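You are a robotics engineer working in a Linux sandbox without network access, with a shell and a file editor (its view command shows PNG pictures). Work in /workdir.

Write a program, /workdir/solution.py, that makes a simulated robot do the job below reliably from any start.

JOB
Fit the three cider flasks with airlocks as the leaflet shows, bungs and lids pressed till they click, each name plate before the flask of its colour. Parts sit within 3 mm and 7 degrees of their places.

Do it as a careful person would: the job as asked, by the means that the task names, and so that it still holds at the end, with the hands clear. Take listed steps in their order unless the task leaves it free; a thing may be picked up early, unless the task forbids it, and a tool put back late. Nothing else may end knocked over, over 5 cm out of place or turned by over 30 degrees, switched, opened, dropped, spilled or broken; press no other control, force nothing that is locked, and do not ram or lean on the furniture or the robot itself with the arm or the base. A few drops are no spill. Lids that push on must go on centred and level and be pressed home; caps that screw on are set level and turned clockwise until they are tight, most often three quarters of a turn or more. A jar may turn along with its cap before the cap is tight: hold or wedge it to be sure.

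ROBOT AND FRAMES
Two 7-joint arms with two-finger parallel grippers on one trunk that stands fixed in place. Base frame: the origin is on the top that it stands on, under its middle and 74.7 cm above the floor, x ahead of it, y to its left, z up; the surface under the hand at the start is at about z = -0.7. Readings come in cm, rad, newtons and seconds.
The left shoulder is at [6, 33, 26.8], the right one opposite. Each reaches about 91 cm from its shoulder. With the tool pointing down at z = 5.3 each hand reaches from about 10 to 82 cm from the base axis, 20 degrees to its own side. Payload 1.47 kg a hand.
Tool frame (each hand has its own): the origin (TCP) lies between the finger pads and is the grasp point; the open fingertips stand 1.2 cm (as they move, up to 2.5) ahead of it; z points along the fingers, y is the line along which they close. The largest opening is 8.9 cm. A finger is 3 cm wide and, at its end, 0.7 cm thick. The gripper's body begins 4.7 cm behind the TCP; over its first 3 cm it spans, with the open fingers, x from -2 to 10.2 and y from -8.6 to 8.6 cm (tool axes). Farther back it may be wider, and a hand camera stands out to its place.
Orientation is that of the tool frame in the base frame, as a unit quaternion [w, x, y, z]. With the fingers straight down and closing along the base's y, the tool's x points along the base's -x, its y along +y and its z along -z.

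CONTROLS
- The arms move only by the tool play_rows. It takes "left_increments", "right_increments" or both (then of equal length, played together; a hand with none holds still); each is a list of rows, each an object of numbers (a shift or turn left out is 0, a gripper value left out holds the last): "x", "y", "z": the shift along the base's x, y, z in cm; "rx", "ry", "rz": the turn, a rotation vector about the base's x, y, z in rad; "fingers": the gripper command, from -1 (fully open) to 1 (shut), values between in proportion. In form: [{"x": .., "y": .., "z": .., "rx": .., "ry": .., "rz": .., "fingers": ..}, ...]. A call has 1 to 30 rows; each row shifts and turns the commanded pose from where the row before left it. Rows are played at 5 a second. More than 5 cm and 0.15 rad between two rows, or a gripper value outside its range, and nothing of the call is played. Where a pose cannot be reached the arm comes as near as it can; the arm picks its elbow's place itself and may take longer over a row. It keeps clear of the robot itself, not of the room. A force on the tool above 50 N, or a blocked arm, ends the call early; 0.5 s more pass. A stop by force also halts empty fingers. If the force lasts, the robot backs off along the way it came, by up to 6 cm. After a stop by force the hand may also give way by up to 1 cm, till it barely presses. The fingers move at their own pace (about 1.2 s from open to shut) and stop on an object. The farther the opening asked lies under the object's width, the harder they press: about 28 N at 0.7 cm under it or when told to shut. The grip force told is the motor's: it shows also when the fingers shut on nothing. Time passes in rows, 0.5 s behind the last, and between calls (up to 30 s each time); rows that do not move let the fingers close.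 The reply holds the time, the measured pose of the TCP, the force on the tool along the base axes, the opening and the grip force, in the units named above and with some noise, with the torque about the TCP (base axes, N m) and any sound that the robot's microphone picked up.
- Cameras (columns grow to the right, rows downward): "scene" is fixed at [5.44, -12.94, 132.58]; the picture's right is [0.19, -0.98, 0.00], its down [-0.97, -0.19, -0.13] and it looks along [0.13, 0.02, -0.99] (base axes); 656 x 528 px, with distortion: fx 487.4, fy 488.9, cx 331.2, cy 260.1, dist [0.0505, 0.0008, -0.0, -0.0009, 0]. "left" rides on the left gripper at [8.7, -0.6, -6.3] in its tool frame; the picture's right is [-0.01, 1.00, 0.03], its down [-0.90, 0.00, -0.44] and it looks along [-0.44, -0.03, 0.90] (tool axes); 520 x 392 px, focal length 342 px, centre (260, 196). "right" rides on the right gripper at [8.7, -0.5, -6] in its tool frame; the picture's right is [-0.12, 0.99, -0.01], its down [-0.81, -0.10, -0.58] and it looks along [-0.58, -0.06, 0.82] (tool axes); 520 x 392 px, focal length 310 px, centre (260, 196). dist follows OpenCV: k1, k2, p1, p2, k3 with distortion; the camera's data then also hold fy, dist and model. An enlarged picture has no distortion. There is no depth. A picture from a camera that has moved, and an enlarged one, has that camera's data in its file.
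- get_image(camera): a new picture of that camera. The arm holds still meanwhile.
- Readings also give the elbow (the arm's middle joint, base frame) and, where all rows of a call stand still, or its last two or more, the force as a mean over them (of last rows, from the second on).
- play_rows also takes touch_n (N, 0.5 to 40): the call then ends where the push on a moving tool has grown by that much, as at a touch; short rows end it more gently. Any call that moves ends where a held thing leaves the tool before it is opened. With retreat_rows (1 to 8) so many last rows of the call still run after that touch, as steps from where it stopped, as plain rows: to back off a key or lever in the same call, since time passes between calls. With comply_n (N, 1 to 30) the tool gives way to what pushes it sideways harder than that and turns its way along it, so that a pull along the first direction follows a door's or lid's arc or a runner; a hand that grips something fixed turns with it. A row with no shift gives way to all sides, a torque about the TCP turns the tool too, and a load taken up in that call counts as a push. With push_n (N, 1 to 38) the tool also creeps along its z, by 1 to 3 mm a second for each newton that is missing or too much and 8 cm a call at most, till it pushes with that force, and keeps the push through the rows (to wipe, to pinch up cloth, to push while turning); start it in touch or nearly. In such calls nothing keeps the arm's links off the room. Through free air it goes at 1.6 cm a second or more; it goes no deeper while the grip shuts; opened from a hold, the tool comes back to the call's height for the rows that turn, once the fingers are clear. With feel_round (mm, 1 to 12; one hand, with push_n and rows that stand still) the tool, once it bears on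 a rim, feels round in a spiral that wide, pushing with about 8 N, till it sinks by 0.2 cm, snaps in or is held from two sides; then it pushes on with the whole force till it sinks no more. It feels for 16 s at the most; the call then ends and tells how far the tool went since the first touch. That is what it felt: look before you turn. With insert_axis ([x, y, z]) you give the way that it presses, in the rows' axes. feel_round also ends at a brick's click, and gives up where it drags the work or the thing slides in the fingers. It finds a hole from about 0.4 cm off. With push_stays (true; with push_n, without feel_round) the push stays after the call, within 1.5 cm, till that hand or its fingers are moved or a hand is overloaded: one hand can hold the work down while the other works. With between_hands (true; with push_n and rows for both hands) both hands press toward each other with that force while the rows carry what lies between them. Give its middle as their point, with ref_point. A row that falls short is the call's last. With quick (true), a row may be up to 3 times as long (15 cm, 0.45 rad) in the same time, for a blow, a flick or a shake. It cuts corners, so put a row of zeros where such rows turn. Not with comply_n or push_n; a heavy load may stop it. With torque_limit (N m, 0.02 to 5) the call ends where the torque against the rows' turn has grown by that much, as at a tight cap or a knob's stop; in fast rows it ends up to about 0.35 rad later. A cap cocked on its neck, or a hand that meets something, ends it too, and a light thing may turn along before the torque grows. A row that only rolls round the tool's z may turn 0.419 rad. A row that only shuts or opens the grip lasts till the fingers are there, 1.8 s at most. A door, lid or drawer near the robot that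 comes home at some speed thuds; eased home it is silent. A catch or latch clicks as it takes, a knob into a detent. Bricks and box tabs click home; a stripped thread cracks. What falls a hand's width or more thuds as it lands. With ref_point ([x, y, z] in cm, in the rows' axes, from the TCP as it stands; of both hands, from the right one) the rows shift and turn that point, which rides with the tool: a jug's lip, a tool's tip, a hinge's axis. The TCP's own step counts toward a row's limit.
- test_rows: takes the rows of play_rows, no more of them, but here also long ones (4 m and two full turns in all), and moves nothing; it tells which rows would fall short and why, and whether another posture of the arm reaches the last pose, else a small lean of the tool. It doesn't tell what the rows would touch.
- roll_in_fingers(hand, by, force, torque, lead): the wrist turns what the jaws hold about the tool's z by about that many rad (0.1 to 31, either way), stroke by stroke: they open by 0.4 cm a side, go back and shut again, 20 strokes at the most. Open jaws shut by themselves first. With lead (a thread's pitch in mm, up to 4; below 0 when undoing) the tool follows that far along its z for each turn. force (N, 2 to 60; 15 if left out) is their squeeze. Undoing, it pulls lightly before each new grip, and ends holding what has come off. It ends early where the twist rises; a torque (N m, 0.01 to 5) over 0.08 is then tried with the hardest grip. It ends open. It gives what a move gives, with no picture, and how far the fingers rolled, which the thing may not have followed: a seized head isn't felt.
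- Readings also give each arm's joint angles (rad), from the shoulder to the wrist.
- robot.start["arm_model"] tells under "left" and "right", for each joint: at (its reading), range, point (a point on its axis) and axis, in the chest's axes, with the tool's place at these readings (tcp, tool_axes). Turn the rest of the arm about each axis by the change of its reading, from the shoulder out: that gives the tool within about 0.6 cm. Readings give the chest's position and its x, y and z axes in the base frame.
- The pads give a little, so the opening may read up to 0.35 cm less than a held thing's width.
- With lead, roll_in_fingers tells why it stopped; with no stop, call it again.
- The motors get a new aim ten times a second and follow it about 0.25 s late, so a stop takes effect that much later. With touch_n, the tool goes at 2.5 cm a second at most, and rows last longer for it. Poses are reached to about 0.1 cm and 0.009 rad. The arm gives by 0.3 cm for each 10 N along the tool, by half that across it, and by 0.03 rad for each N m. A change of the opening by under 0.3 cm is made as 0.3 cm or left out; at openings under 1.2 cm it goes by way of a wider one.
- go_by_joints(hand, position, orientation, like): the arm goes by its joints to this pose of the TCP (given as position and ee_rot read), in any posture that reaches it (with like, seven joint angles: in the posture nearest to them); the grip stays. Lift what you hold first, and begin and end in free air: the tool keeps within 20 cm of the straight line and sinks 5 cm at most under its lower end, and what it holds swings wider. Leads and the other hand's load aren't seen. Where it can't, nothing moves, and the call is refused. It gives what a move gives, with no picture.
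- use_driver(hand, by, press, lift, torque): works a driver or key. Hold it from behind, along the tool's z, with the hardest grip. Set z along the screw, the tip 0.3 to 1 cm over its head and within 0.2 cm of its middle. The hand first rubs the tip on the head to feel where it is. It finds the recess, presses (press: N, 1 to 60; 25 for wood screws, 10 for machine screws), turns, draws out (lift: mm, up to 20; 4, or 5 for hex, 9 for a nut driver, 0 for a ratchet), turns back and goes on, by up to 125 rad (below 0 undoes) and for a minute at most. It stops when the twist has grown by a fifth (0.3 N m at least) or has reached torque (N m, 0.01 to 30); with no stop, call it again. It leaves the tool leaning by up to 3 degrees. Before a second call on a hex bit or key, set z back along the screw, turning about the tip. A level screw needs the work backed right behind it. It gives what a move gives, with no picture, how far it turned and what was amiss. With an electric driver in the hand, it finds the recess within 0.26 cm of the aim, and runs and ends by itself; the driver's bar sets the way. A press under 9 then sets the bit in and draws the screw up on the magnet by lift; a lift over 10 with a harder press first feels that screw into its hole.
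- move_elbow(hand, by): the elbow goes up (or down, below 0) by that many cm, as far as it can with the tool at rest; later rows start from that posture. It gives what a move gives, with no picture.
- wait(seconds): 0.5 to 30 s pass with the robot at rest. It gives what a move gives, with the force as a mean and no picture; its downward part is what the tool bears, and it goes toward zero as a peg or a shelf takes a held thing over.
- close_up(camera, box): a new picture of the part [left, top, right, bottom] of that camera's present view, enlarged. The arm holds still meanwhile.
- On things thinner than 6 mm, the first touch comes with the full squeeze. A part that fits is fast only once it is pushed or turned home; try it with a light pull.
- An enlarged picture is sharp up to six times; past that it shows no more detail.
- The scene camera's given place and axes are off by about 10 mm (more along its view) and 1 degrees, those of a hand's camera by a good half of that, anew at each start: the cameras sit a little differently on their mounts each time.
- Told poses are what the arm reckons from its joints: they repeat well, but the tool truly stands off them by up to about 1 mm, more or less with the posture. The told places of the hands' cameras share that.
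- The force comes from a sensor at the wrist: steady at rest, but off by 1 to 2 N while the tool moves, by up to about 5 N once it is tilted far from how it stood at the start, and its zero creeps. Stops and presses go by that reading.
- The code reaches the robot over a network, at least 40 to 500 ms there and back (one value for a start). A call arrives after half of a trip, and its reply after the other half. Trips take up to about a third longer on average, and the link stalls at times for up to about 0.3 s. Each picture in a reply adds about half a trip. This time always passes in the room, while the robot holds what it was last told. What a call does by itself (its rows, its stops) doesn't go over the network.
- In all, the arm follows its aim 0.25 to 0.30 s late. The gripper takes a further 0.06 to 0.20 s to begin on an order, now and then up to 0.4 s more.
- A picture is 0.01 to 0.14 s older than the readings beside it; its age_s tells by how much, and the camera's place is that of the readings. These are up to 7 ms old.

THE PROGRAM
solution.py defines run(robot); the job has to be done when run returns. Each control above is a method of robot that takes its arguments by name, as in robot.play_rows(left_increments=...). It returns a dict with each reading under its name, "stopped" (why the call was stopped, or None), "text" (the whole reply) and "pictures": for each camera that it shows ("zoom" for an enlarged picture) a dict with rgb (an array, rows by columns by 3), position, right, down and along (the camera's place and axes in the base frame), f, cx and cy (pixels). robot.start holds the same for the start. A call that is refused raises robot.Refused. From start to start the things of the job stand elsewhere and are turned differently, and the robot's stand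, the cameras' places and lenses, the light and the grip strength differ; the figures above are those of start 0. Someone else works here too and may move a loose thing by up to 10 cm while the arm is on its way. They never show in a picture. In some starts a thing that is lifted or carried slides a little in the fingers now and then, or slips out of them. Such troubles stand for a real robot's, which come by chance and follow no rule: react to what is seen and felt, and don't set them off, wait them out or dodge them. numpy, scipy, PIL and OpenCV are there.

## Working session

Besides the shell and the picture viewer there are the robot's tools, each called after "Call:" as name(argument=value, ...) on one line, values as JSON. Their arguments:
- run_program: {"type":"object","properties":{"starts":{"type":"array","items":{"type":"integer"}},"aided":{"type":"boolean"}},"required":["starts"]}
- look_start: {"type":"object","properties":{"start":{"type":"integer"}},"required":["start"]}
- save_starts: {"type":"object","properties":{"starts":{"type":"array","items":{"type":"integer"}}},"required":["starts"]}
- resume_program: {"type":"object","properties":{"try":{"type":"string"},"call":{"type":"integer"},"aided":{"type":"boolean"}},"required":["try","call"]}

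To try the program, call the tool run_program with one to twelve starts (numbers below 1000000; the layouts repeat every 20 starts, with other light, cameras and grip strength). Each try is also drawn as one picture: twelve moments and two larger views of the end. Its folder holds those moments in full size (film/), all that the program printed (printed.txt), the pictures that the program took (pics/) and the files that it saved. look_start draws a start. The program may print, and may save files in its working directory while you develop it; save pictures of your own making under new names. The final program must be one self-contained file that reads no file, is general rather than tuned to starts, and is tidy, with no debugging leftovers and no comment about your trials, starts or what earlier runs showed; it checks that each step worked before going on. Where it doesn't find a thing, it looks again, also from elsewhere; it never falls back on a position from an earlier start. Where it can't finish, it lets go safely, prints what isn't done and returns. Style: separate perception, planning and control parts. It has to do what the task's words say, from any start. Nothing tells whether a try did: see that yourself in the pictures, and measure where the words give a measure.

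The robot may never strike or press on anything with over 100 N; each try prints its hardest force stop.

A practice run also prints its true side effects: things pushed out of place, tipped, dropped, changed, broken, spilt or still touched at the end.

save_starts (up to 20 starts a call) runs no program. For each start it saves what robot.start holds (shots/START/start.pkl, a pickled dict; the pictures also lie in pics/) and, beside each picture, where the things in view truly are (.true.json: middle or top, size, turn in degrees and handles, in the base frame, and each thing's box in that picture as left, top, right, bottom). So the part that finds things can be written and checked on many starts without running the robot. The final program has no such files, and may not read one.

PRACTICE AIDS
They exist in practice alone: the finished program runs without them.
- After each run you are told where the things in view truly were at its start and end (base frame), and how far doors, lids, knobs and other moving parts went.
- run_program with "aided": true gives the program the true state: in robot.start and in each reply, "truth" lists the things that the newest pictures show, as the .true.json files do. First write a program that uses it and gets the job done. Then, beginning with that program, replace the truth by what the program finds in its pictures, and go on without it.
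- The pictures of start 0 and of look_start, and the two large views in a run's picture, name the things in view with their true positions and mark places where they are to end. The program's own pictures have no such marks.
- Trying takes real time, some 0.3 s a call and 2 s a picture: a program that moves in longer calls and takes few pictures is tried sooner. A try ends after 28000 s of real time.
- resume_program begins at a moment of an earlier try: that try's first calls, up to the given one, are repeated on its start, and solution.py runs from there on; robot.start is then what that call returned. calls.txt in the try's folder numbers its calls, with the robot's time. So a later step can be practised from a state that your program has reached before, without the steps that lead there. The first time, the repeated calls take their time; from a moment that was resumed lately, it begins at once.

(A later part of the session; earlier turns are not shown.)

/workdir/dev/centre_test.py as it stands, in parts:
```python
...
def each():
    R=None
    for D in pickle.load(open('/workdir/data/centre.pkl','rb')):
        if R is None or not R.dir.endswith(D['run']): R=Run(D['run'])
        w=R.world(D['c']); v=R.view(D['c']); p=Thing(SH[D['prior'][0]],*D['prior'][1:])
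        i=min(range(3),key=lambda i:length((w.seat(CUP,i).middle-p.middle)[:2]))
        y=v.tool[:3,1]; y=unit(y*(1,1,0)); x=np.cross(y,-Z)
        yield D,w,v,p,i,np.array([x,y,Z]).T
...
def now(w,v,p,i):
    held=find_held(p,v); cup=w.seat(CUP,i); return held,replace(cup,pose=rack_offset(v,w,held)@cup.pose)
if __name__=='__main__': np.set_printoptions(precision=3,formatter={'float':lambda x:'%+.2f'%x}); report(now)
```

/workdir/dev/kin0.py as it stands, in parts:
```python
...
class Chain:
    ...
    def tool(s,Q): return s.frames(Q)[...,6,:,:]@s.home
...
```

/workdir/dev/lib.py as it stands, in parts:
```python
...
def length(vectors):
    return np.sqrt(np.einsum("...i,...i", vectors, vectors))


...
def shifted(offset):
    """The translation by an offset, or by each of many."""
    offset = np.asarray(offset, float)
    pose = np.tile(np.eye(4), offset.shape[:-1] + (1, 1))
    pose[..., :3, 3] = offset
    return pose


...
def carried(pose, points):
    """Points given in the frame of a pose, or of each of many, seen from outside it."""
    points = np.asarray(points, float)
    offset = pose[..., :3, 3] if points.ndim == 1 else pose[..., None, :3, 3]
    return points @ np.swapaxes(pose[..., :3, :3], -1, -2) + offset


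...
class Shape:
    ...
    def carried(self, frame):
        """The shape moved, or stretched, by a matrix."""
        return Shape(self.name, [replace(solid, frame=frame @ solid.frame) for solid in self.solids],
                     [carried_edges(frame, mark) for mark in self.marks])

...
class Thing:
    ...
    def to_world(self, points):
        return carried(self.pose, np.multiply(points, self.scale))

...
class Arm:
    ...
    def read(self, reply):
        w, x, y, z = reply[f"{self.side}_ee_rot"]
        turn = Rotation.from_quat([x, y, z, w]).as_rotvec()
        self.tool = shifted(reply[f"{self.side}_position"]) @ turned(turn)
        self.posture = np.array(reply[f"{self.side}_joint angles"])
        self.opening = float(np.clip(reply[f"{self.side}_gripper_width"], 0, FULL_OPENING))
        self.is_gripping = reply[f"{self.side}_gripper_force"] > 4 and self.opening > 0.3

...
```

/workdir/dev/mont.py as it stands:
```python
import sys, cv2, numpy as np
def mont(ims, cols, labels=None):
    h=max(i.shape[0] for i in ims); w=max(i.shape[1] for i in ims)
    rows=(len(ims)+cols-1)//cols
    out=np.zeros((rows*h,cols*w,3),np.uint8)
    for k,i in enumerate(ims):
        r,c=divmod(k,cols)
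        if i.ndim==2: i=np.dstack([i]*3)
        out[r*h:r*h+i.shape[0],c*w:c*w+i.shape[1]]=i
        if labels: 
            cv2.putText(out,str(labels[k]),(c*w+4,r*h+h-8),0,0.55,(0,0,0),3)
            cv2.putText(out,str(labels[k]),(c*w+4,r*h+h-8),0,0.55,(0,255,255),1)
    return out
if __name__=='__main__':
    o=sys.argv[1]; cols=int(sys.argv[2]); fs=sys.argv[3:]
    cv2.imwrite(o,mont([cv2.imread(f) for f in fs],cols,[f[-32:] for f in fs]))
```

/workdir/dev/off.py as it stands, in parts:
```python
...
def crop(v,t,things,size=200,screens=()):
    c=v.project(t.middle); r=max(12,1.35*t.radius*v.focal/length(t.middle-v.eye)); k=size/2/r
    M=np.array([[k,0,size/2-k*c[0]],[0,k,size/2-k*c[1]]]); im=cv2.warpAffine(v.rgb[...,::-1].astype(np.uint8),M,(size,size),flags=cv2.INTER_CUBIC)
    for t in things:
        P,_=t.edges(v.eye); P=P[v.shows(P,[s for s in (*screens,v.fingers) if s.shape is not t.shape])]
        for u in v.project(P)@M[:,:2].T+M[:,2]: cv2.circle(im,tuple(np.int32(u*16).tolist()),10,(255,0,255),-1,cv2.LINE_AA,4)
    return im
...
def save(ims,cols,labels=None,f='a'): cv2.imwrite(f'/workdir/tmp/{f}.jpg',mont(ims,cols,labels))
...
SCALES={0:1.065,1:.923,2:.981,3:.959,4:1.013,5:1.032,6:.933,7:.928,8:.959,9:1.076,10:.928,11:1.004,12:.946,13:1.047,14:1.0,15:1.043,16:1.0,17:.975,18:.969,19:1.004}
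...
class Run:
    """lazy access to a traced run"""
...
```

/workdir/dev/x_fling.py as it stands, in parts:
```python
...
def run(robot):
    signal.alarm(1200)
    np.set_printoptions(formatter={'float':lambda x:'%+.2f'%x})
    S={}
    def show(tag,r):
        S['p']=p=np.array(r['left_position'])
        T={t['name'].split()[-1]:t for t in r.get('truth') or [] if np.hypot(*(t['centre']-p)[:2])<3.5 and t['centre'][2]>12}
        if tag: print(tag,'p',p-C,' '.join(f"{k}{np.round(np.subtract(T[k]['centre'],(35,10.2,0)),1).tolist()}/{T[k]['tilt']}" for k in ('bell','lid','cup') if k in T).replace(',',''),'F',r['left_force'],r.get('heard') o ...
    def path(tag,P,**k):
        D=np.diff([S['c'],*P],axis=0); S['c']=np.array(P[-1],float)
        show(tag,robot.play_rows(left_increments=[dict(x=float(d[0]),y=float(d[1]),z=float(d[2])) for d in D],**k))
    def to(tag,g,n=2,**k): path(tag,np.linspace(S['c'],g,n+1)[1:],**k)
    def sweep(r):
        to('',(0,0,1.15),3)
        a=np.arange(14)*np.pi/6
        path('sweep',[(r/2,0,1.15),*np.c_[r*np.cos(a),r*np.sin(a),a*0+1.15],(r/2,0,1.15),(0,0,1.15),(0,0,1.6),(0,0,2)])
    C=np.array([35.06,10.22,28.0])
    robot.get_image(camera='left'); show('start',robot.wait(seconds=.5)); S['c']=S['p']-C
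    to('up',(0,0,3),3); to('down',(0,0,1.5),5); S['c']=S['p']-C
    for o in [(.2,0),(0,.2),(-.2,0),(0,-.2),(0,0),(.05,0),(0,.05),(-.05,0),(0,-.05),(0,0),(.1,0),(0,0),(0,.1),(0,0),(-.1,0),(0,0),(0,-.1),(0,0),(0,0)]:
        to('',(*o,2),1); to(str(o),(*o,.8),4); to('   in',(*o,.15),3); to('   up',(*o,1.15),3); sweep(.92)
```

```bash
cd /workdir; cat runs/035_start113/printed.txt | sed 's/0\.0\b/0/g; s/, / /g; s/ 23.8//; s/ 21.3//'
```

```text
start p [-0.04 +0.06 +1.83] bell[0 0.1]/0 lid[-0.1 0 27.3]/0 cup[0 0]/0 F [0.1 0.3 -0.1] 
up p [-0.02 -0.02 +3.01] bell[0 0.1]/0 lid[0 0 28.5]/0 cup[0 0]/0 F [0.1 0.5 -0.2] 
down p [-0.03 -0.01 +1.52] bell[0 0.1]/0 lid[0 0 26.9]/0 cup[0 0]/0 F [0 0.5 -0.2] 
(0.2 0) p [+0.21 +0.06 +0.69] bell[0 0.1]/0 lid[0.2 0 26.2]/0 cup[0 0]/0 F [0.1 0.4 -0.2] 
   in p [+0.22 +0.04 +0.20] bell[0.5 0.2]/1 lid[0.2 0 25.5]/1 cup[0.1 0]/1 F [-0.2 0.4 1.5] 
   up p [+0.21 +0.00 +1.09] bell[0.4 0.1]/5 lid[0.2 0 26.5]/1 cup[0.1 0]/0 F [0.1 0.6 -0.3] 
sweep p [-0.06 -0.02 +1.95] bell[-0.1 0]/0 lid[-0.1 0 27.3]/1 cup[0.1 0]/0 F [0.3 0.4 -0.1] 
(0 0.2) p [-0.02 +0.18 +0.77] bell[0 0]/0 lid[0 0.2 26.1]/1 cup[0.1 0 21.2]/0 F [0.3 0.6 -0.1] 
   in p [-0.01 +0.14 +0.23] bell[-0.3 0.3]/1 lid[0 0.1 25.5]/1 cup[0 0]/1 F [0.7 0.1 1.6] 
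   up p [-0.02 +0.18 +1.11] bell[-0.3 0.3]/2 lid[0 0.2 26.4]/1 cup[0 0]/0 F [0.1 0.6 -0.2] 
sweep p [-0.02 +0.02 +1.90] bell[-0.1 0]/0 lid[0 0 27.2]/1 cup[0 0]/0 F [0.2 0.4 -0.3] 
(-0.2 0) p [-0.20 +0.00 +0.73] bell[0 0]/0 lid[-0.2 0 26.0]/3 cup[0 0 21.2]/0 F [0.5 0.5 0.4] 
   in p [-0.10 +0.01 +0.41] bell[-0.4 0]/2 lid[-0.1 0 25.5]/1 cup[0 0]/0 F [1.2 0.4 5.2] 
   up p [-0.22 +0.01 +1.03] bell[-0.5 0]/5 lid[-0.2 0 26.1]/0 cup[0 0]/0 F [0.6 0.4 -0.1] 
sweep p [+0.01 -0.02 +1.98] bell[-0.3 0]/2 lid[0 0 26.7]/3 cup[0.1 0]/0 F [0.4 0.6 -0.2] 
(0 -0.2) p [+0.04 -0.31 +1.47] bell[-0.3 0.1]/0 lid[0.1 -0.3 26.2]/1 cup[0.1 0]/0 F [-1.5 1.1 11.6] 
   in p [+0.01 -0.44 +1.38] bell[-0.3 0.1]/0 lid[0.1 -0.4 26.1]/4 cup[0.1 0 21.2]/0 F [-5.6 2.1 23.0] 
   up p [-0.02 -0.16 +1.04] bell[-0.3 -0.2]/1 lid[0 -0.1 25.8]/4 cup[0.1 0]/0 F [0.1 0.6 -0.2] 
sweep p [+0.00 +0.02 +1.96] bell[-0.1 0]/0 lid[-0.1 -0.1 26.6]/5 cup[0.1 0]/0 F [0.1 0.6 -0.1] 
(0 0) p [+0.07 -0.02 +0.93] bell[-0.2 0]/0 lid[0 -0.1 25.6]/5 cup[0 -0.1]/0 F [0 0.9 4.2] 
   in p [+0.09 -0.03 +0.77] bell[-0.2 0]/0 lid[0.1 -0.1 25.5]/3 cup[0 -0.1]/0 F [-1.7 1.5 11.4] 
   up p [+0.04 +0.04 +0.99] bell[-0.2 0]/0 lid[0 0 25.7]/3 cup[0 -0.1]/0 F [0.2 0.6 -0.2] 
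sweep p [+0.00 +0.01 +1.93] bell[-0.2 0.1]/0 lid[0 0 26.6]/2 cup[0.1 0]/0 F [0.2 0.6 -0.3] 
(0.05 0) p [+0.11 +0.00 +0.86] bell[-0.3 0.1]/0 lid[0.1 0 25.5]/2 cup[0.1 0]/0 F [-0.1 0.7 3.6] 
   in p [+0.13 -0.01 +0.77] bell[-0.3 0.1]/0 lid[0.1 -0.1 25.5]/2 cup[0.1 0 21.2]/0 F [-2.2 1.9 11.8] 
   up p [+0.08 +0.01 +0.97] bell[-0.3 0.1]/0 lid[0 0 25.7]/2 cup[0.1 0]/0 F [0.3 0.5 -0.1] 
sweep p [-0.03 -0.01 +1.89] bell[-0.3 0.1]/0 lid[0 0 26.5]/2 cup[0 0]/0 F [0.3 0.7 -0.1] 
(0 0.05) p [+0.02 +0.03 +0.87] bell[-0.3 0.1]/0 lid[0 0 25.5]/2 cup[0 0]/0 F [0.3 0.5 3.4] 
   in p [+0.08 +0.01 +0.76] bell[-0.3 0.1]/0 lid[0.1 0 25.4]/2 cup[0 0 21.2]/0 F [-2.7 1.7 12.4] 
   up p [+0.02 +0.08 +1.02] bell[-0.4 0.2]/1 lid[0 0.1 25.7]/2 cup[0 0]/1 F [0.4 0.5 -0.1] 
sweep p [-0.02 +0.04 +1.86] bell[-0.4 0.1]/1 lid[-0.1 0 26.5]/3 cup[0 0]/0 F [0 0.6 -0.3] 
(-0.05 0) p [+0.01 -0.02 +0.91] bell[-0.4 0]/3 lid[0 0 25.6]/2 cup[0 -0.1]/0 F [0.9 0.6 3.4] 
   in p [+0.02 -0.05 +0.78] bell[-0.4 0]/1 lid[0 -0.1 25.4]/2 cup[0 -0.1 21.2]/0 F [-0.8 2.5 12.6] 
   up p [-0.05 +0.05 +0.94] bell[-0.5 0.1]/1 lid[-0.1 0 25.6]/2 cup[0 0]/1 F [0.6 0.4 -0.1] 
sweep p [-0.01 -0.02 +1.84] bell[-0.4 0]/3 lid[0 0 26.5]/2 cup[0 0]/0 F [0.3 0.5 -0.2] 
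(0 -0.05) p [+0.07 -0.06 +1.05] bell[-0.1 -0.1]/18 lid[0 -0.1 25.7]/2 cup[0 -0.1 21.2]/0 F [-1.4 2.6 7.6] 
   in p [+0.08 -0.06 +1.05] bell[-0.1 -0.1]/18 lid[0 -0.1 25.7]/2 cup[0 -0.1 21.2]/0 F [-5.1 5.7 18.3] 
   up p [+0.03 -0.09 +1.06] bell[-0.1 -0.1]/18 lid[0 -0.1 25.7]/2 cup[0 -0.1]/1 F [0.7 1.4 2.4] 
sweep p [+0.01 +0.01 +1.80] bell[-0.3 0]/5 lid[0 0 26.4]/1 cup[0.1 0]/0 F [0.3 0.7 -0.3] 
(0 0) p [+0.06 -0.02 +0.90] bell[-0.1 0]/9 lid[0.1 0 25.5]/1 cup[0.1 0]/0 F [-0.4 0.7 5.1] 
   in p [+0.07 -0.03 +0.85] bell[-0.3 0]/2 lid[0.1 -0.1 25.5]/1 cup[0.1 0 21.2]/0 F [-2.2 3.2 14.7] 
   up p [+0.03 +0.02 +0.94] bell[-0.3 0]/2 lid[0 0 25.5]/1 cup[0.1 0]/0 F [0.3 0.2 0.6] 
sweep p [+0.00 +0.04 +1.82] bell[-0.4 0]/3 lid[0 0 26.4]/2 cup[0 0]/0 F [0.2 0.7 -0.1] 
(0.1 0) p [+0.12 -0.02 +1.02] bell[0 -0.1]/18 lid[0.1 0 25.6]/3 cup[0.1 0 21.2]/0 F [-1.5 2.0 6.3] 
   in p [+0.15 +0.01 +0.90] bell[0 -0.2]/17 lid[0.1 0 25.6]/5 cup[0 -0.1 21.2]/0 F [-3.6 3.4 17.3] 
   up p [+0.15 +0.02 +0.94] bell[-0.1 -0.1]/15 lid[0.1 0 25.6]/5 cup[0 -0.1]/0 F [0.6 1.0 1.4] 
sweep p [-0.01 +0.03 +1.80] bell[-0.4 0]/3 lid[-0.1 0 26.4]/2 cup[0 0]/0 F [0.2 0.7 -0.2] 
(0 0) p [+0.07 +0.01 +0.98] bell[-0.1 0]/17 lid[0 0 25.6]/2 cup[0 0 21.2]/0 F [-0.7 1.9 6.7] 
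   in p [+0.09 +0.00 +0.97] bell[-0.1 0]/17 lid[0 0 25.6]/3 cup[0 0 21.2]/0 F [-3.8 6.0 18.0] 
   up p [+0.06 -0.01 +0.98] bell[-0.1 0]/17 lid[0 0 25.6]/2 cup[0 0]/0 F [1.0 1.8 2.6] 
sweep p [-0.01 +0.00 +1.71] bell[-0.3 -0.2]/6 lid[0 0 26.3]/4 cup[0 0]/0 F [0.2 0.8 -0.1] 
(0 0.1) p [+0.08 +0.06 +0.88] bell[-0.3 -0.2]/3 lid[0.1 0 25.5]/3 cup[0 0]/0 F [-0.1 1.1 4.9] 
   in p [+0.12 +0.03 +0.84] bell[-0.2 -0.2]/2 lid[0.1 0 25.5]/3 cup[0.1 0]/0 F [-3.9 2.7 16.6] 
   up p [+0.08 +0.13 +0.97] bell[-0.2 -0.2]/2 lid[0.1 0.1 25.6]/3 cup[0.1 0]/1 F [0.5 0.4 2.3] 
sweep p [-0.01 +0.01 +1.73] bell[-0.4 -0.1]/5 lid[0 0 26.4]/3 cup[0 0]/0 F [0.2 0.7 -0.3] 
(0 0) p [+0.08 -0.01 +0.94] bell[-0.1 -0.1]/17 lid[0 0 25.6]/4 cup[0 0 21.2]/0 F [-0.8 1.7 6.7] 
   in p [+0.12 +0.01 +0.91] bell[0 -0.1]/17 lid[0.1 0 25.6]/5 cup[0 0 21.2]/0 F [-3.2 5.9 18.1] 
   up p [+0.02 +0.04 +0.96] bell[-0.2 -0.1]/15 lid[0 0 25.7]/5 cup[0 0]/0 F [1.8 1.1 1.4] 
sweep p [+0.02 +0.01 +1.73] bell[-0.3 0]/8 lid[0 0 26.4]/2 cup[0.1 0]/0 F [0.3 0.8 -0.1] 
(-0.1 0) p [+0.00 +0.00 +0.91] bell[-0.1 -0.1]/17 lid[0 0 25.6]/3 cup[0 0 21.2]/0 F [-0.5 2.3 7.4] 
   in p [-0.01 +0.00 +0.91] bell[-0.1 -0.1]/17 lid[0 0 25.6]/3 cup[0 0 21.2]/0 F [-2.2 4.2 17.7] 
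   up p [-0.04 -0.02 +0.92] bell[-0.1 -0.1]/17 lid[-0.1 -0.1 25.6]/3 cup[0 -0.1]/1 F [1.2 1.4 1.5] 
sweep p [-0.01 -0.01 +1.66] bell[-0.2 0]/13 lid[0 0 26.4]/3 cup[0 0]/0 F [0.2 0.6 -0.2] 
(0 0) p [+0.05 -0.05 +0.88] bell[-0.1 -0.1]/18 lid[0 -0.1 25.6]/3 cup[0 0 21.2]/0 F [-1.7 2.1 7.3] 
   in p [+0.06 -0.04 +0.87] bell[0 -0.1]/18 lid[0 -0.1 25.6]/4 cup[0 0 21.2]/0 F [-3.8 3.5 17.1] 
   up p [+0.05 +0.00 +0.92] bell[-0.1 -0.1]/16 lid[0 0 25.6]/4 cup[0 0 21.2]/0 F [0.5 0.6 2.2] 
sweep p [-0.03 +0.04 +1.67] bell[-0.3 0.1]/7 lid[0 0 26.3]/3 cup[0 0]/0 F [0 0.8 -0.4] 
(0 -0.1) p [+0.05 -0.05 +0.96] bell[-0.1 -0.1]/18 lid[0 -0.1 25.6]/3 cup[0 0 21.2]/0 F [-2.4 3.1 9.3] 
   in p [+0.06 -0.06 +0.94] bell[-0.1 -0.1]/18 lid[0 -0.1 25.6]/3 cup[0 0 21.2]/0 F [-5.9 5.8 20] 
   up p [+0.05 -0.04 +0.95] bell[-0.1 -0.1]/18 lid[0 0 25.6]/3 cup[0 0 21.2]/0 F [-1.3 2.3 4.6] 
sweep p [+0.00 -0.01 +1.67] bell[-0.2 0]/11 lid[-0.1 0 26.3]/5 cup[0 0]/0 F [0.3 0.7 -0.4] 
(0 0) p [+0.06 -0.02 +0.91] bell[-0.1 -0.2]/16 lid[0 0 25.6]/5 cup[0 -0.1 21.2]/0 F [-2.6 2.8 9.2] 
   in p [+0.06 -0.02 +0.90] bell[-0.1 -0.2]/17 lid[0 0 25.6]/5 cup[0 -0.1 21.2]/0 F [-4.7 3.9 19.5] 
   up p [+0.06 -0.01 +0.93] bell[-0.1 -0.1]/16 lid[0 0 25.6]/5 cup[0 -0.1 21.2]/0 F [-1.3 1.4 4.3] 
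sweep p [-0.06 +0.03 +1.61] bell[-0.4 0.1]/3 lid[-0.1 0 26.3]/3 cup[0 0]/0 F [0.2 0.8 -0.2] 
(0 0) p [+0.08 -0.06 +0.86] bell[-0.3 0.1]/5 lid[0.1 -0.1 25.5]/3 cup[0 0]/0 F [-1.1 1.4 6.4] 
   in p [+0.06 -0.09 +0.71] bell[-0.3 0]/2 lid[0.1 -0.1 25.4]/1 cup[0 -0.1]/1 F [-4.6 3.0 15.7] snap
   up p [+0.07 -0.01 +0.72] bell[-0.3 0.1]/2 lid[0.1 0 25.4]/1 cup[0 0]/1 F [1.7 0 0] 
sweep p [+0.09 +0.00 +1.41] bell[-0.3 0.1 24.4]/2 lid[0.1 0 26.0]/1 cup[0.1 0 21.9]/1 F [3.0 0.1 -2.4] 
```

```bash
cd /workdir/dev
python - <<'E'
from centre_test import *
ims=[]
for D,w,v,p,i,A in each():
    if D['run'].endswith('117') and D['c'] in (394,472) or D['run'].endswith('108') and D['c'] in (489,537):
        held,cup=now(w,v,p,i)
        t=replace(cup,pose=shifted(2.5*Z)@cup.pose,scale=cup.scale*.8)
        ims.append(crop(v,t,[held,cup],700,[held,cup]))
save(ims,2)
E
```

```text
(no output)
```

View /workdir/tmp/a.jpg

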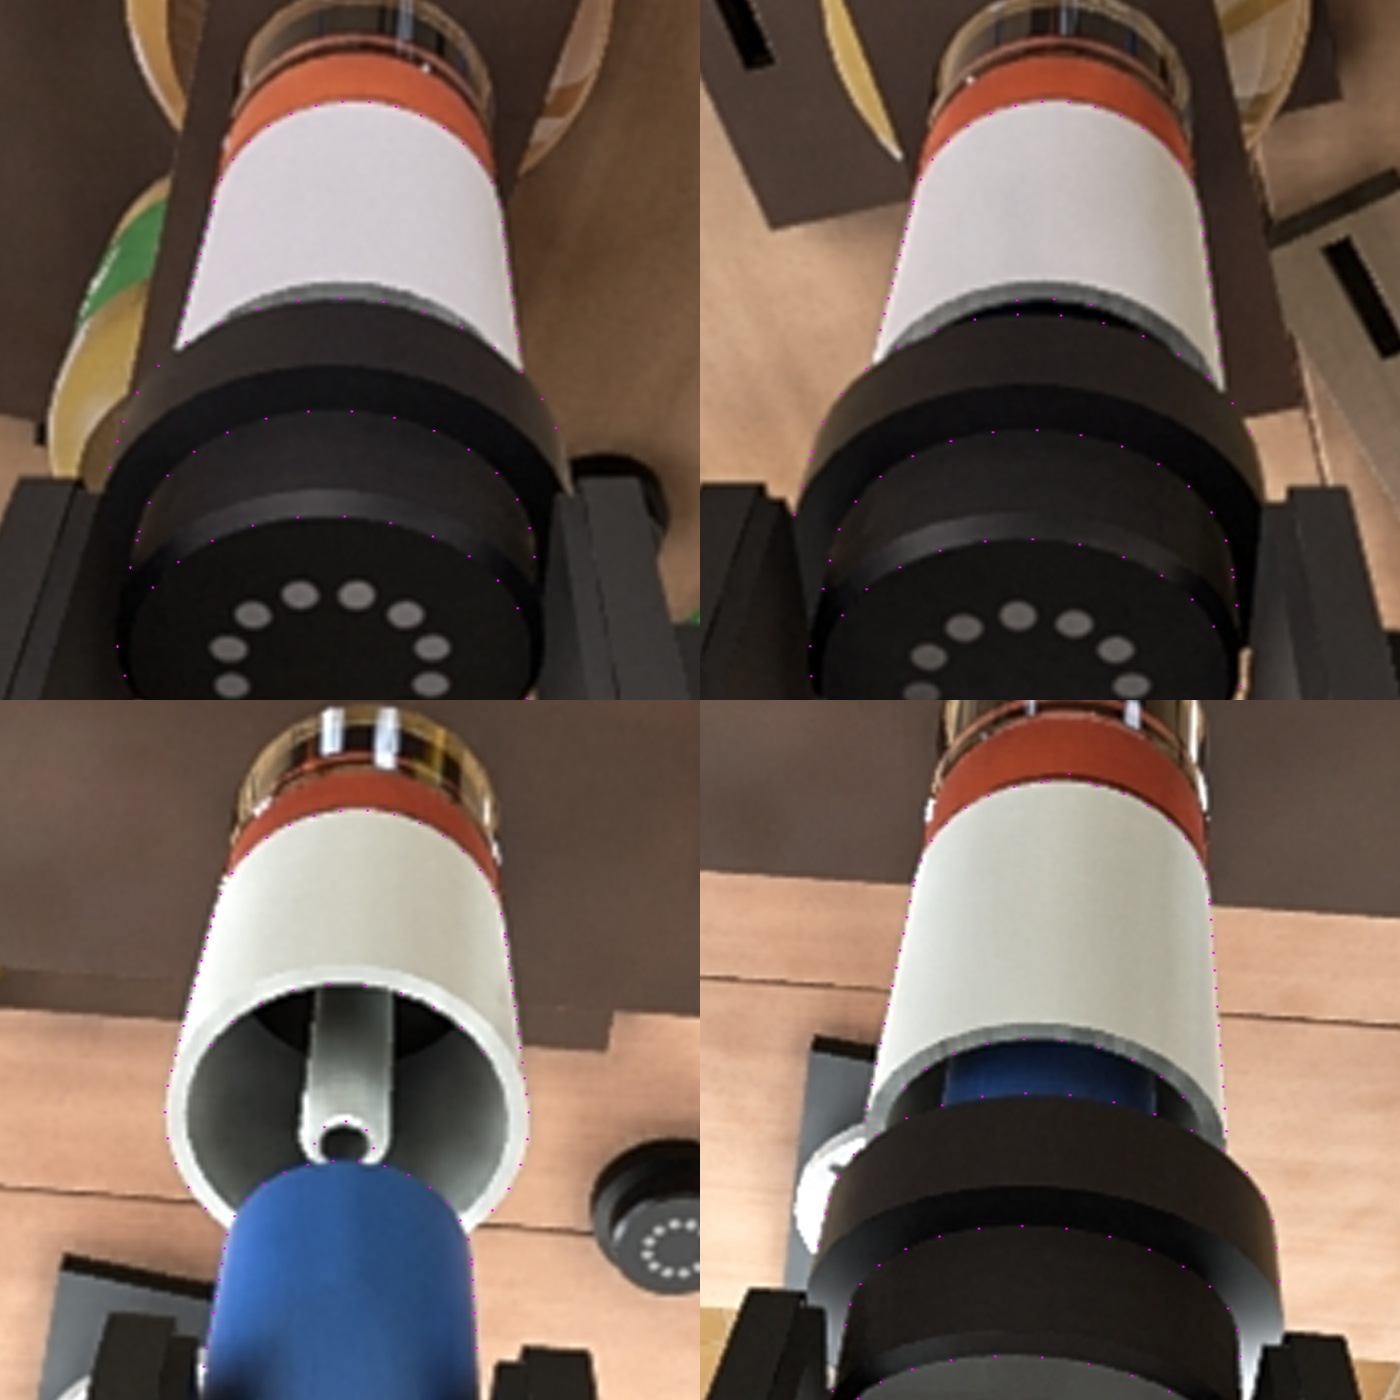

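```bash
cd /workdir/dev; cat > shift_test.py <<'E'
from centre_test import *
def cases():
    R=None
    for D,w,v,p,i,A in each():
        if p.shape is not LID: continue
        if R is None or not R.dir.endswith(D['run']): R=Run(D['run'])
        C=R.L['calls']; c=D['c']; h=v.arm.side
        js=[j for j in range(c,min(c+9,len(C))) if isinstance(C[j][2],dict) and 'snap' in str(C[j][2].get('heard'))]
        if not js or any(C[j][0]=='get_image' for j in range(c,js[0])): continue
        j=js[0]; pos=np.array(C[j][2][h+'_position'])
        tr=lambda j:{t['name'].split()[-1]:np.array(t['centre']) for t in C[j][2].get('truth') or [] if length((t['centre']-pos)[:2])<2.5 and t['centre'][2]>12}
        a,b=tr(c),tr(j+1)
        if 'bell' not in a or 'cup' not in a: continue
        k=max(k for k in range(c,j) if C[k][2][h+'_position'][2]>pos[2]+.6)
        v.arm.read(C[k][2]); M=v.arm.tool@inverse(v.tool)
        yield D,w,v,p,i,A,M,(a['bell']-a['cup'])@A,(b['bell']-a['bell'])@A,(b['bell']-b['cup'])@A
def rep(f,verbose=True):
    E=[]
    for D,w,v,p,i,A,M,b0,db,b1 in cases():
        held,cup=f(w,v,p,i); e=(carried(M,held.to_world((0,0,.4)))-cup.to_world((0,0,7.2)))@A; E.append(np.r_[e[:2],db[:2],b0[:2]])
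        if verbose: print(D['run'][-3:],D['c'],'tilt%3d'%np.degrees(np.arccos(-v.tool[2,2].clip(-1,1))),'s%.3f/%.3f'%(w.rack.scale,SCALES[int(D['run'][-3:])%20]),'lid off',e[:2],'bell',b0[:2],'shift',db[:2],'end %.2f'%length(b1[:2]))
    E=np.array(E)
    for k in (0,1): print('xy'[k],'corr %.2f'%np.corrcoef(E[:,k],E[:,2+k])[0,1],'fit',np.polyfit(E[:,k],E[:,2+k],1),'resid %.3f'%(E[:,2+k]-np.polyval(np.polyfit(E[:,k],E[:,2+k],1),E[:,k])).std(),end='   ')
    print(); return E
if __name__=='__main__': np.set_printoptions(precision=3,formatter={'float':lambda x:'%+.2f'%x}); rep(now)
E
python shift_test.py | sort -t'[' -k2 -n
```

```text
107 400 tilt  0 s0.927/0.928 lid off [-0.20 +0.01] bell [-0.20 +0.01] shift [+0.00 +0.00] end 0.20
115 630 tilt  0 s1.042/1.043 lid off [-0.20 +0.11] bell [+0.00 +0.00] shift [-0.07 +0.21] end 0.22
104 407 tilt 14 s1.010/1.013 lid off [-0.19 -0.02] bell [-0.14 +0.03] shift [-0.28 +0.06] end 0.36
113 427 tilt  0 s1.047/1.047 lid off [-0.15 +0.02] bell [+0.08 -0.07] shift [+0.00 +0.00] end 0.10
113 475 tilt  0 s1.047/1.047 lid off [-0.14 -0.04] bell [+0.14 -0.03] shift [-0.47 -0.20] end 0.40
104 384 tilt  0 s1.010/1.013 lid off [-0.13 +0.07] bell [-0.00 +0.10] shift [-0.10 -0.00] end 0.14
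108 489 tilt  0 s0.956/0.959 lid off [-0.13 -0.02] bell [+0.14 -0.18] shift [-0.12 +0.08] end 0.00
108 537 tilt  0 s0.956/0.959 lid off [-0.13 +0.03] bell [-0.03 -0.09] shift [-0.13 -0.06] end 0.10
111 463 tilt  0 s1.006/1.004 lid off [-0.13 +0.01] bell [-0.05 +0.09] shift [-0.09 -0.05] end 0.10
115 583 tilt 14 s1.042/1.043 lid off [-0.13 +0.01] bell [-0.09 -0.11] shift [-0.20 -0.02] end 0.22
107 423 tilt  0 s0.927/0.928 lid off [-0.11 -0.04] bell [-0.08 +0.05] shift [+0.00 +0.00] end 0.10
111 486 tilt  0 s1.006/1.004 lid off [-0.11 -0.03] bell [+0.00 +0.00] shift [+0.10 +0.02] end 0.10
115 606 tilt 14 s1.042/1.043 lid off [-0.11 +0.03] bell [-0.02 -0.14] shift [-0.36 -0.02] end 0.32
107 377 tilt  0 s0.927/0.928 lid off [-0.10 +0.06] bell [+0.00 +0.00] shift [+0.00 +0.00] end 0.00
101 381 tilt 15 s0.923/0.923 lid off [-0.09 +0.04] bell [+0.00 +0.00] shift [+0.00 +0.00] end 0.00
110 406 tilt  0 s0.927/0.928 lid off [-0.09 -0.06] bell [-0.09 +0.05] shift [-0.32 -0.16] end 0.36
101 404 tilt  0 s0.923/0.923 lid off [-0.08 -0.03] bell [-0.12 -0.07] shift [-0.10 +0.02] end 0.22
110 473 tilt 14 s0.927/0.928 lid off [-0.08 +0.03] bell [-0.09 -0.05] shift [+0.00 +0.00] end 0.10
119 490 tilt  0 s1.007/1.004 lid off [-0.07 -0.02] bell [-0.08 -0.06] shift [+0.00 +0.00] end 0.00
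119 516 tilt  0 s1.007/1.004 lid off [-0.07 -0.03] bell [-0.02 -0.10] shift [+0.00 +0.00] end 0.10
103 623 tilt 15 s0.959/0.959 lid off [-0.04 +0.02] bell [+0.00 +0.00] shift [-0.06 -0.08] end 0.14
111 511 tilt 15 s1.006/1.004 lid off [-0.03 -0.03] bell [-0.09 -0.05] shift [-0.09 -0.05] end 0.20
119 463 tilt 14 s1.007/1.004 lid off [-0.02 +0.02] bell [+0.00 +0.00] shift [-0.03 +0.09] end 0.00
118 399 tilt  0 s0.964/0.969 lid off [-0.01 -0.02] bell [+0.09 +0.04] shift [+0.00 +0.00] end 0.14
101 427 tilt  0 s0.923/0.923 lid off [+0.03 +0.06] bell [+0.09 -0.05] shift [+0.00 +0.00] end 0.00
102 443 tilt 15 s0.983/0.981 lid off [+0.09 -0.04] bell [-0.09 -0.03] shift [+0.00 +0.00] end 0.10
102 494 tilt 14 s0.983/0.981 lid off [+0.04 +0.01] bell [-0.02 -0.10] shift [+0.00 +0.00] end 0.10
103 573 tilt 15 s0.959/0.959 lid off [+0.01 -0.05] bell [-0.08 -0.11] shift [+0.10 +0.02] end 0.10
106 333 tilt  0 s0.938/0.933 lid off [+0.06 +0.01] bell [+0.00 +0.00] shift [+0.13 +0.05] end 0.14
109 359 tilt  0 s1.075/1.076 lid off [+0.03 +0.05] bell [-0.19 -0.07] shift [+0.06 +0.13] end 0.14
109 382 tilt  0 s1.075/1.076 lid off [+0.10 +0.02] bell [+0.00 +0.00] shift [+0.14 +0.01] end 0.14
114 459 tilt  0 s1.001/1.000 lid off [+0.00 -0.01] bell [+0.06 +0.08] shift [+0.00 +0.00] end 0.14
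117 472 tilt 14 s0.974/0.975 lid off [+0.09 +0.01] bell [+0.20 +0.03] shift [+0.20 +0.03] end 0.40
118 374 tilt 14 s0.964/0.969 lid off [+0.01 +0.01] bell [+0.00 +0.00] shift [+0.01 -0.10] end 0.00
118 424 tilt  0 s0.964/0.969 lid off [+0.07 -0.00] bell [+0.11 +0.09] shift [+0.00 +0.00] end 0.10
x corr 0.57 fit [+0.92 +0.01] resid 0.114   y corr 0.43 fit [+0.83 -0.00] resid 0.064   
```

```bash
cd /workdir/dev; cat > t6.py <<'E'
from centre_test import *
np.set_printoptions(precision=3,formatter={'float':lambda x:'%+.2f'%x})
R=None
for D,w,v,p,i,A in each():
    if not any(D['run'].startswith(a) for a in sys.argv[1:]): continue
    if R is None or not R.dir.endswith(D['run']): R=Run(D['run'])
    C=R.L['calls']; c=D['c']; h=v.arm.side; held,cup=now(w,v,p,i); s=''
    prev=v.tool
    for j in range(c-2,c+5):
        if C[j][0]=='get_image': s+=' LOOK'; continue
        v.arm.read(C[j][2]); M=v.arm.tool@inverse(v.tool)
        e=(carried(M,held.to_world((0,0,.4 if p.shape is LID else 3)))-cup.to_world((0,0,7.2)))@A
        s+=f' {e[:2]}/{np.degrees(np.arccos((M@held.pose)[2,2].clip(-1,1))):.1f}'
    print(D['run'][-3:],c,p.shape.name[:3],h[0],s)
E
python t6.py 033
```

```text
114 459 lid r  [-0.06 -0.05]/0.2 LOOK [+0.08 -0.00]/0.2 [+0.05 +0.03]/0.2 [+0.00 -0.01]/0.5 [+0.04 +0.06]/0.5 [+0.03 +0.05]/0.4
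117 344 bel l  [-0.16 -0.07]/0.3 LOOK [+0.06 +0.03]/0.3 [+0.06 -0.00]/0.6 [+0.03 +0.03]/0.2 [+0.02 +0.02]/0.2 [+0.08 +0.01]/0.2
117 370 bel r  [-0.06 +0.09]/0.4 LOOK [+0.05 -0.10]/0.4 [-0.02 +0.03]/0.3 [+0.07 +0.01]/0.3 [+0.07 +0.01]/0.3 [-0.05 -0.09]/0.3
117 394 bel r  [-0.04 +0.04]/0.3 LOOK [+0.11 +0.01]/0.5 [-0.06 -0.02]/0.2 [+0.03 +0.05]/0.2 [+0.11 -0.03]/0.2 [-0.02 +0.03]/0.5
117 418 lid r  [-0.03 +0.04]/0.3 LOOK [-0.03 -0.00]/0.4 LOOK [+0.03 +0.04]/0.4 [-0.08 -0.05]/0.4 [+0.07 +0.07]/0.4
117 445 lid r  [-0.12 +0.05]/0.0 LOOK [+0.03 -0.04]/0.0 LOOK [+0.02 +0.08]/0.0 [-0.06 -0.01]/0.5 [+0.02 +0.07]/0.0
117 472 lid r  [-0.14 +0.09]/0.4 LOOK [+0.03 +0.00]/0.2 [+0.06 -0.01]/0.1 [+0.09 +0.01]/0.4 [+0.10 +0.01]/0.4 [+0.21 -0.02]/0.3
118 302 bel r  [+0.03 -0.06]/0.2 LOOK [+0.07 +0.03]/0.2 [+0.13 +0.00]/0.2 [+0.03 +0.07]/0.3 [+0.02 +0.06]/0.5 [+0.02 +0.01]/0.7
118 326 bel r  [+0.08 -0.02]/0.3 LOOK [-0.06 -0.00]/0.4 [+0.02 +0.05]/0.3 [+0.11 +0.02]/0.5 [+0.10 +0.01]/0.5 [-0.07 +0.05]/0.3
118 350 bel r  [+0.08 -0.10]/0.4 LOOK [-0.03 -0.04]/0.1 [+0.09 -0.00]/0.1 [+0.09 -0.00]/0.1 [+0.09 -0.00]/0.1 [-0.01 -0.06]/0.1
118 374 lid r  [+0.28 -0.09]/0.3 LOOK [-0.00 +0.07]/0.4 [-0.00 -0.00]/0.5 [+0.01 +0.01]/0.2 [+0.03 +0.03]/0.2 [+0.02 -0.00]/0.1
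118 399 lid r  [+0.24 -0.05]/0.9 LOOK [+0.02 +0.01]/0.2 [+0.05 -0.06]/0.4 [-0.01 -0.02]/0.2 [+0.03 +0.03]/0.2 [-0.00 +0.06]/0.2
118 424 lid r  [+0.18 -0.12]/0.2 LOOK [-0.05 -0.00]/0.5 [+0.07 -0.00]/0.2 [+0.07 -0.00]/0.2 [+0.03 +0.06]/0.1 [+0.04 +0.07]/0.1
119 363 bel l  [+0.02 +0.03]/0.2 LOOK [+0.00 +0.05]/0.1 [+0.01 +0.03]/0.1 [+0.01 +0.03]/0.1 [-0.00 -0.01]/0.4 [+0.09 +0.03]/0.1
119 387 bel l  [-0.06 +0.10]/0.3 LOOK [+0.01 +0.01]/0.2 [-0.02 -0.00]/0.2 [-0.03 +0.00]/0.3 [-0.03 -0.01]/0.3 [-0.05 -0.00]/0.3
119 413 bel r  [+0.15 +0.05]/0.4 LOOK [-0.04 -0.01]/0.3 [+0.02 -0.01]/0.4 [-0.08 +0.06]/0.4 [-0.07 +0.06]/0.4 [-0.07 -0.11]/0.3
119 437 bel r  [+0.14 -0.09]/0.1 LOOK [-0.00 -0.01]/0.4 [-0.04 -0.00]/0.3 [+0.01 +0.01]/0.4 [+0.01 +0.00]/0.4 [+0.00 -0.05]/0.4
119 463 lid l  [+0.04 +0.05]/0.7 LOOK [-0.00 -0.02]/0.3 [-0.02 +0.03]/0.2 [-0.02 +0.02]/0.2 [+0.01 -0.02]/0.2 [+0.05 -0.05]/0.8
119 490 lid r  [+0.06 -0.07]/0.1 LOOK [+0.01 +0.02]/0.2 [-0.04 -0.01]/0.4 [-0.07 -0.02]/0.2 [-0.05 +0.02]/0.2 [+0.04 +0.02]/0.3
119 516 lid r  [-0.00 +0.04]/0.3 LOOK [-0.02 +0.05]/0.5 [-0.02 -0.03]/0.3 [-0.07 -0.03]/0.3 [-0.00 -0.00]/0.3 [+0.05 +0.01]/0.5
```

```bash
cd /workdir/dev; python - <<'E'
from off import *
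from collections import Counter
np.set_printoptions(precision=3)
for run in ('033_start117','033_start118','033_start119','028_start113'):
  R=Run(run); C=[c for c in R.L['calls'] if isinstance(c[2],dict) and 'left_position' in c[2]]
  for h in ('left','right'):
    Q=np.array([c[2][h+'_joint angles'] for c in C]); d=np.abs(np.round(np.diff(Q,axis=0)*1000)).astype(int)
    act=np.array([h+'_increments' in c[1] and any(abs(r.get(k,0))>0 for r in c[1][h+'_increments'] for k in 'xyz') for c in C[1:]])
    print(run,h)
    for j in range(7): print('   ',j,np.bincount(d[act,j].clip(0,25),minlength=26)[:25])
E
```

```text
033_start117 left
    0 [13  7 14 10 11  9  2  8  6  4  4  2  2  0  4  0  0  0  0  0  0  1  0  3  0]
    1 [3 1 4 4 2 9 3 3 1 1 3 0 4 3 6 2 3 1 2 1 1 3 0 4 2]
    2 [21  9 18  6  6 11  0 11  0  4  3  4  1  0  0  1  0  0  0  1  0  2  0  0  0]
    3 [4 1 5 4 1 5 1 2 2 2 1 1 2 1 4 0 2 1 1 0 1 3 0 1 0]
    4 [13  6 15  8  6  7  6 12  1  3  4  2  4  1  5  0  0  1  2  2  0  0  1  1  1]
    5 [2 1 2 1 3 1 2 1 0 1 0 2 0 1 3 1 0 2 0 4 0 1 0 3 0]
    6 [11  2 16 10 10  4  2  7  2  7  5  5  4  2  7  2  2  3  0  0  0  1  0  0  0]
033_start117 right
    0 [35 12 39  7 13 13  4 16  1  3  3  0  1  0  0  0  0  3  3  1  1  0  0  0  1]
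    1 [13  2 13  7  4 11  2  7  1  6  1  5  3  1  5  1  6  3  1  4  0  5  1  2  2]
    2 [19  8 37 24 10 11  2 15  5  9  0  2  3  1  2  0  2  2  0  2  0  2  0  0  0]
    3 [11  3  9  5  6  7  3 11  7  2  3  4  3  0  7  1  1  1  2  3  1  1  1  1  0]
    4 [24 13 28 13 10 16  4 16  6 10  9  3  2  3  5  1  0  0  0  1  1  0  1  1  0]
    5 [ 8  3  4  2  5  5  0 11  1  2  0  2  2  0  4  3  1  3  0  1  2  2  0  1  1]
    6 [24  7 25 17 12 13  7 15  0 13  5  5  5  3  4  2  1  1  2  3  0  3  3  0  0]
033_start118 left
    0 [5 0 5 3 2 7 1 2 1 2 1 0 2 0 0 0 0 0 0 0 0 1 0 1 0]
    1 [4 2 0 0 1 1 2 3 0 0 1 0 1 1 0 0 0 0 0 1 0 2 0 0 0]
    2 [4 2 8 2 4 2 1 5 0 2 0 1 0 0 1 0 1 0 0 0 0 1 0 0 0]
    3 [2 0 2 0 1 1 0 0 0 0 2 0 3 0 0 0 0 0 0 1 0 1 0 0 0]
    4 [7 3 3 4 1 2 1 2 0 1 0 2 2 0 1 1 1 1 0 0 0 2 0 0 0]
    5 [0 0 4 0 0 0 0 1 0 0 1 1 1 0 1 0 0 0 0 0 0 1 0 0 1]
    6 [6 0 6 2 3 2 0 4 0 0 2 0 2 0 2 0 0 1 2 0 0 1 0 0 1]
033_start118 right
    0 [45 15 49 21 15 12  7 12  0  3  5  6  2  3  6  3  4  1  0  2  0  2  1  2  0]
    1 [13  3 20  3  4  5  2  8  1 10  5  2  6  3  9  1  5  4  4  5  4  5  1  3  2]
    2 [44 13 42 13 16 23  9 17  1  8  3  3  3  0  6  1  4  1  0  1  0  4  0  1  1]
    3 [12  1 18 11  6  9  1  9  4  2  4  1  3  0  3  0  2  3  5  3  1  5  0  3  0]
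    4 [43 11 37 25 17 17  6 19  6  4  5  4  7  2  1  2  1  3  5  0  1  2  1  1  1]
    5 [9 4 9 2 5 1 1 5 2 3 3 1 3 1 3 1 4 2 3 2 0 6 3 1 2]
    6 [33 14 34 18  8 20  8 12  6 20 11  7  8  2  7  2  3  2  1  1  1  3  0  1  0]
033_start119 left
    0 [ 3  2 13  9  9  7  7  7  3  9  2  1  3  1  2  0  1  1  0  2  0  2  0  1  2]
    1 [8 3 0 2 1 2 2 1 0 1 0 0 4 1 2 0 4 1 1 5 1 3 1 1 2]
    2 [ 8  5 10  8  6  9  2 13  1  6  1  3  2  0  2  0  2  2  1  0  0  3  1  2  0]
    3 [5 1 4 1 5 3 1 6 4 1 1 1 0 1 1 0 1 0 0 0 0 4 0 1 0]
    4 [7 1 9 7 4 8 0 8 3 9 3 1 8 0 5 1 1 2 0 1 0 0 0 1 0]
    5 [3 1 2 0 4 3 2 1 0 1 1 0 0 0 2 0 0 1 1 2 0 3 0 0 1]
    6 [ 7  3 15  5  5  6  5  6  3  8  4  2  4  1  2  0  0  2  1  2  0  0  0  0  0]
033_start119 right
    0 [29 11 30 16 14 19  2 12  5  3  1  1  3  1  1  1  2  3  1  2  1  3  0  2  1]
    1 [11  2 10  7  4  8  1 14  2  7  8  3  3  1  0  2  2  2  5  9  1  3  0  3  1]
    2 [31  7 20 13 13 15  2 16  2 10  4  1  3  1  5  2  2  1  1  1  0  3  0  2  0]
    3 [12  4 10  7  3 12  2 10  2  6  8  0  1  3  2  1  4  2  2  1  0  0  0  1  0]
    4 [30 10 21 21 10 13  3  9  6  7  2  3  9  3  4  0  4  0  1  1  0  0  1  2  0]
    5 [2 5 6 5 6 8 0 4 0 2 5 2 4 1 0 0 0 1 2 1 2 6 1 1 1]
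    6 [16  7 29 15  9 15  4 18  1  8  5  5 13  1  7  1  3  4  5  3  2  2  1  3  3]
028_start113 left
    0 [35 22 48 17 14 23  7 11  1  4  7  5  4  0  1  1  3  2  1  2  2  2  0  1  3]
    1 [15 10 14  4  6  6  3  6  1  5  2  0  5  2  6  0  5  4  5  8  0  6  2  5  8]
    2 [33 17 42 24 22 12  3 18  2  9  4  4  3  1  7  0  4  0  2  4  0  1  0  2  0]
    3 [22  4 17 15  2 10  2  3  2  9  2  4  0  2  4  0  4  2  1  2  1  2  0  0  0]
    4 [49 13 28 25 15 17  7 16  4 12  5  3  7  1  3  1  5  3  2  1  1  2  0  0  2]
    5 [18  5  6  4  3  3  3  1  1  5  2  1  3  0  5  1  1  2  1  2  1  2  0  2  2]
    6 [39 16 30 17 15 23  7 12  2  9  8 10  5  4  8  1  2  5  4  4  1  3  0  2  0]
028_start113 right
    0 [1 1 3 2 1 4 0 2 1 1 1 0 1 0 1 0 0 0 0 0 0 0 0 0 0]
    1 [1 0 0 1 0 1 0 0 0 0 1 0 0 0 0 0 0 0 1 0 0 0 0 1 0]
    2 [0 0 1 1 2 1 1 0 2 2 1 2 1 0 2 0 0 0 0 0 0 0 0 1 0]
    3 [0 1 1 0 2 1 0 1 0 2 0 0 0 1 0 0 1 1 0 0 0 0 0 0 1]
    4 [2 0 1 1 1 0 2 0 0 1 2 0 1 0 2 0 0 2 1 1 0 1 0 0 1]
    5 [0 0 0 1 0 2 0 1 0 0 0 0 0 0 0 0 0 0 0 0 0 0 0 1 1]
    6 [2 0 2 2 0 1 0 2 1 1 1 2 2 0 1 0 0 0 0 0 1 2 0 1 0]
```

```bash
cd /workdir/dev; python - <<'E'
from off import *
np.set_printoptions(precision=3)
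for run in ('033_start117','033_start118','033_start119','028_start113','024_start101','028_start109'):
  R=Run(run); C=[c for c in R.L['calls'] if isinstance(c[2],dict) and 'left_position' in c[2]]
  for h in ('left','right'):
    Q=np.array([c[2][h+'_joint angles'] for c in C if (h+'_increments' in c[1] and any(abs(r.get(k,0))>0 for r in c[1][h+'_increments'] for k in 'xyz') or c[1].get('hand')==h) and not c[2]['stopped']])
    if len(Q)<60: continue
    P=1/np.arange(1/.0028,1/.00205,.02); out=[]
    for j in range(7):
        z=np.exp(2j*np.pi*Q[:,j][None]/P[:,None]).mean(1); b=np.abs(z).argmax(); out.append('%.6f:%.2f'%(P[b],abs(z[b])))
    print(run,h,len(Q),out)
    d=np.diff(Q,axis=0); out=[]
    for j in range(7):
        x=d[np.abs(d).max(1)<.15,j]; x=x[abs(x)>.0035]; z=np.cos(2*np.pi*x[None]/P[:,None]).mean(1); b=z.argmax(); out.append('%.6f:%.2f'%(P[b],z[b]))
    print('      diffs',out)
E
```

```text
033_start117 left 125 ['0.002341:0.58', '0.002341:0.52', '0.002342:0.58', '0.002342:0.52', '0.002343:0.44', '0.002341:0.51', '0.002342:0.50']
      diffs ['0.002396:0.30', '0.002368:0.25', '0.002346:0.53', '0.002325:0.40', '0.002379:0.28', '0.002170:0.29', '0.002370:0.18']
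033_start117 right 196 ['0.002342:0.59', '0.002341:0.57', '0.002342:0.57', '0.002342:0.53', '0.002343:0.52', '0.002342:0.54', '0.002342:0.53']
      diffs ['0.002343:0.41', '0.002319:0.52', '0.002334:0.36', '0.002335:0.23', '0.002323:0.27', '0.002341:0.39', '0.002345:0.31']
033_start118 right 244 ['0.002342:0.54', '0.002342:0.58', '0.002341:0.51', '0.002341:0.57', '0.002350:0.55', '0.002342:0.56', '0.002342:0.55']
      diffs ['0.002050:0.19', '0.002344:0.27', '0.002305:0.26', '0.002342:0.30', '0.002371:0.30', '0.002340:0.30', '0.002371:0.23']
033_start119 left 125 ['0.002342:0.53', '0.002341:0.52', '0.002341:0.55', '0.002342:0.55', '0.002343:0.55', '0.002342:0.57', '0.002342:0.57']
      diffs ['0.002308:0.28', '0.002346:0.31', '0.002261:0.46', '0.002334:0.26', '0.002312:0.40', '0.002335:0.40', '0.002332:0.15']
033_start119 right 231 ['0.002342:0.56', '0.002342:0.55', '0.002342:0.54', '0.002342:0.57', '0.002341:0.56', '0.002342:0.53', '0.002342:0.59']
      diffs ['0.002339:0.30', '0.002343:0.36', '0.002296:0.35', '0.002478:0.21', '0.002354:0.34', '0.002335:0.26', '0.002360:0.27']
028_start113 left 275 ['0.002342:0.57', '0.002342:0.57', '0.002342:0.55', '0.002342:0.53', '0.002341:0.55', '0.002342:0.53', '0.002342:0.54']
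      diffs ['0.002351:0.33', '0.002343:0.28', '0.002249:0.24', '0.002349:0.27', '0.002331:0.25', '0.002346:0.27', '0.002278:0.34']
024_start101 left 242 ['0.002342:0.53', '0.002342:0.47', '0.002341:0.56', '0.002342:0.59', '0.002341:0.52', '0.002342:0.57', '0.002342:0.52']
      diffs ['0.002398:0.28', '0.002328:0.28', '0.002344:0.25', '0.002344:0.27', '0.002290:0.29', '0.002342:0.46', '0.002305:0.36']
028_start109 left 68 ['0.002342:0.62', '0.002341:0.53', '0.002342:0.58', '0.002342:0.53', '0.002342:0.58', '0.002341:0.55', '0.002342:0.62']
      diffs ['0.002327:0.40', '0.002476:0.29', '0.002335:0.39', '0.002380:0.56', '0.002369:0.60', '0.002344:0.42', '0.002342:0.33']
028_start109 right 203 ['0.002342:0.55', '0.002342:0.55', '0.002342:0.60', '0.002342:0.56', '0.002343:0.56', '0.002342:0.50', '0.002342:0.52']
      diffs ['0.002338:0.32', '0.002063:0.20', '0.002258:0.32', '0.002337:0.30', '0.002430:0.15', '0.002299:0.34', '0.002326:0.42']
```

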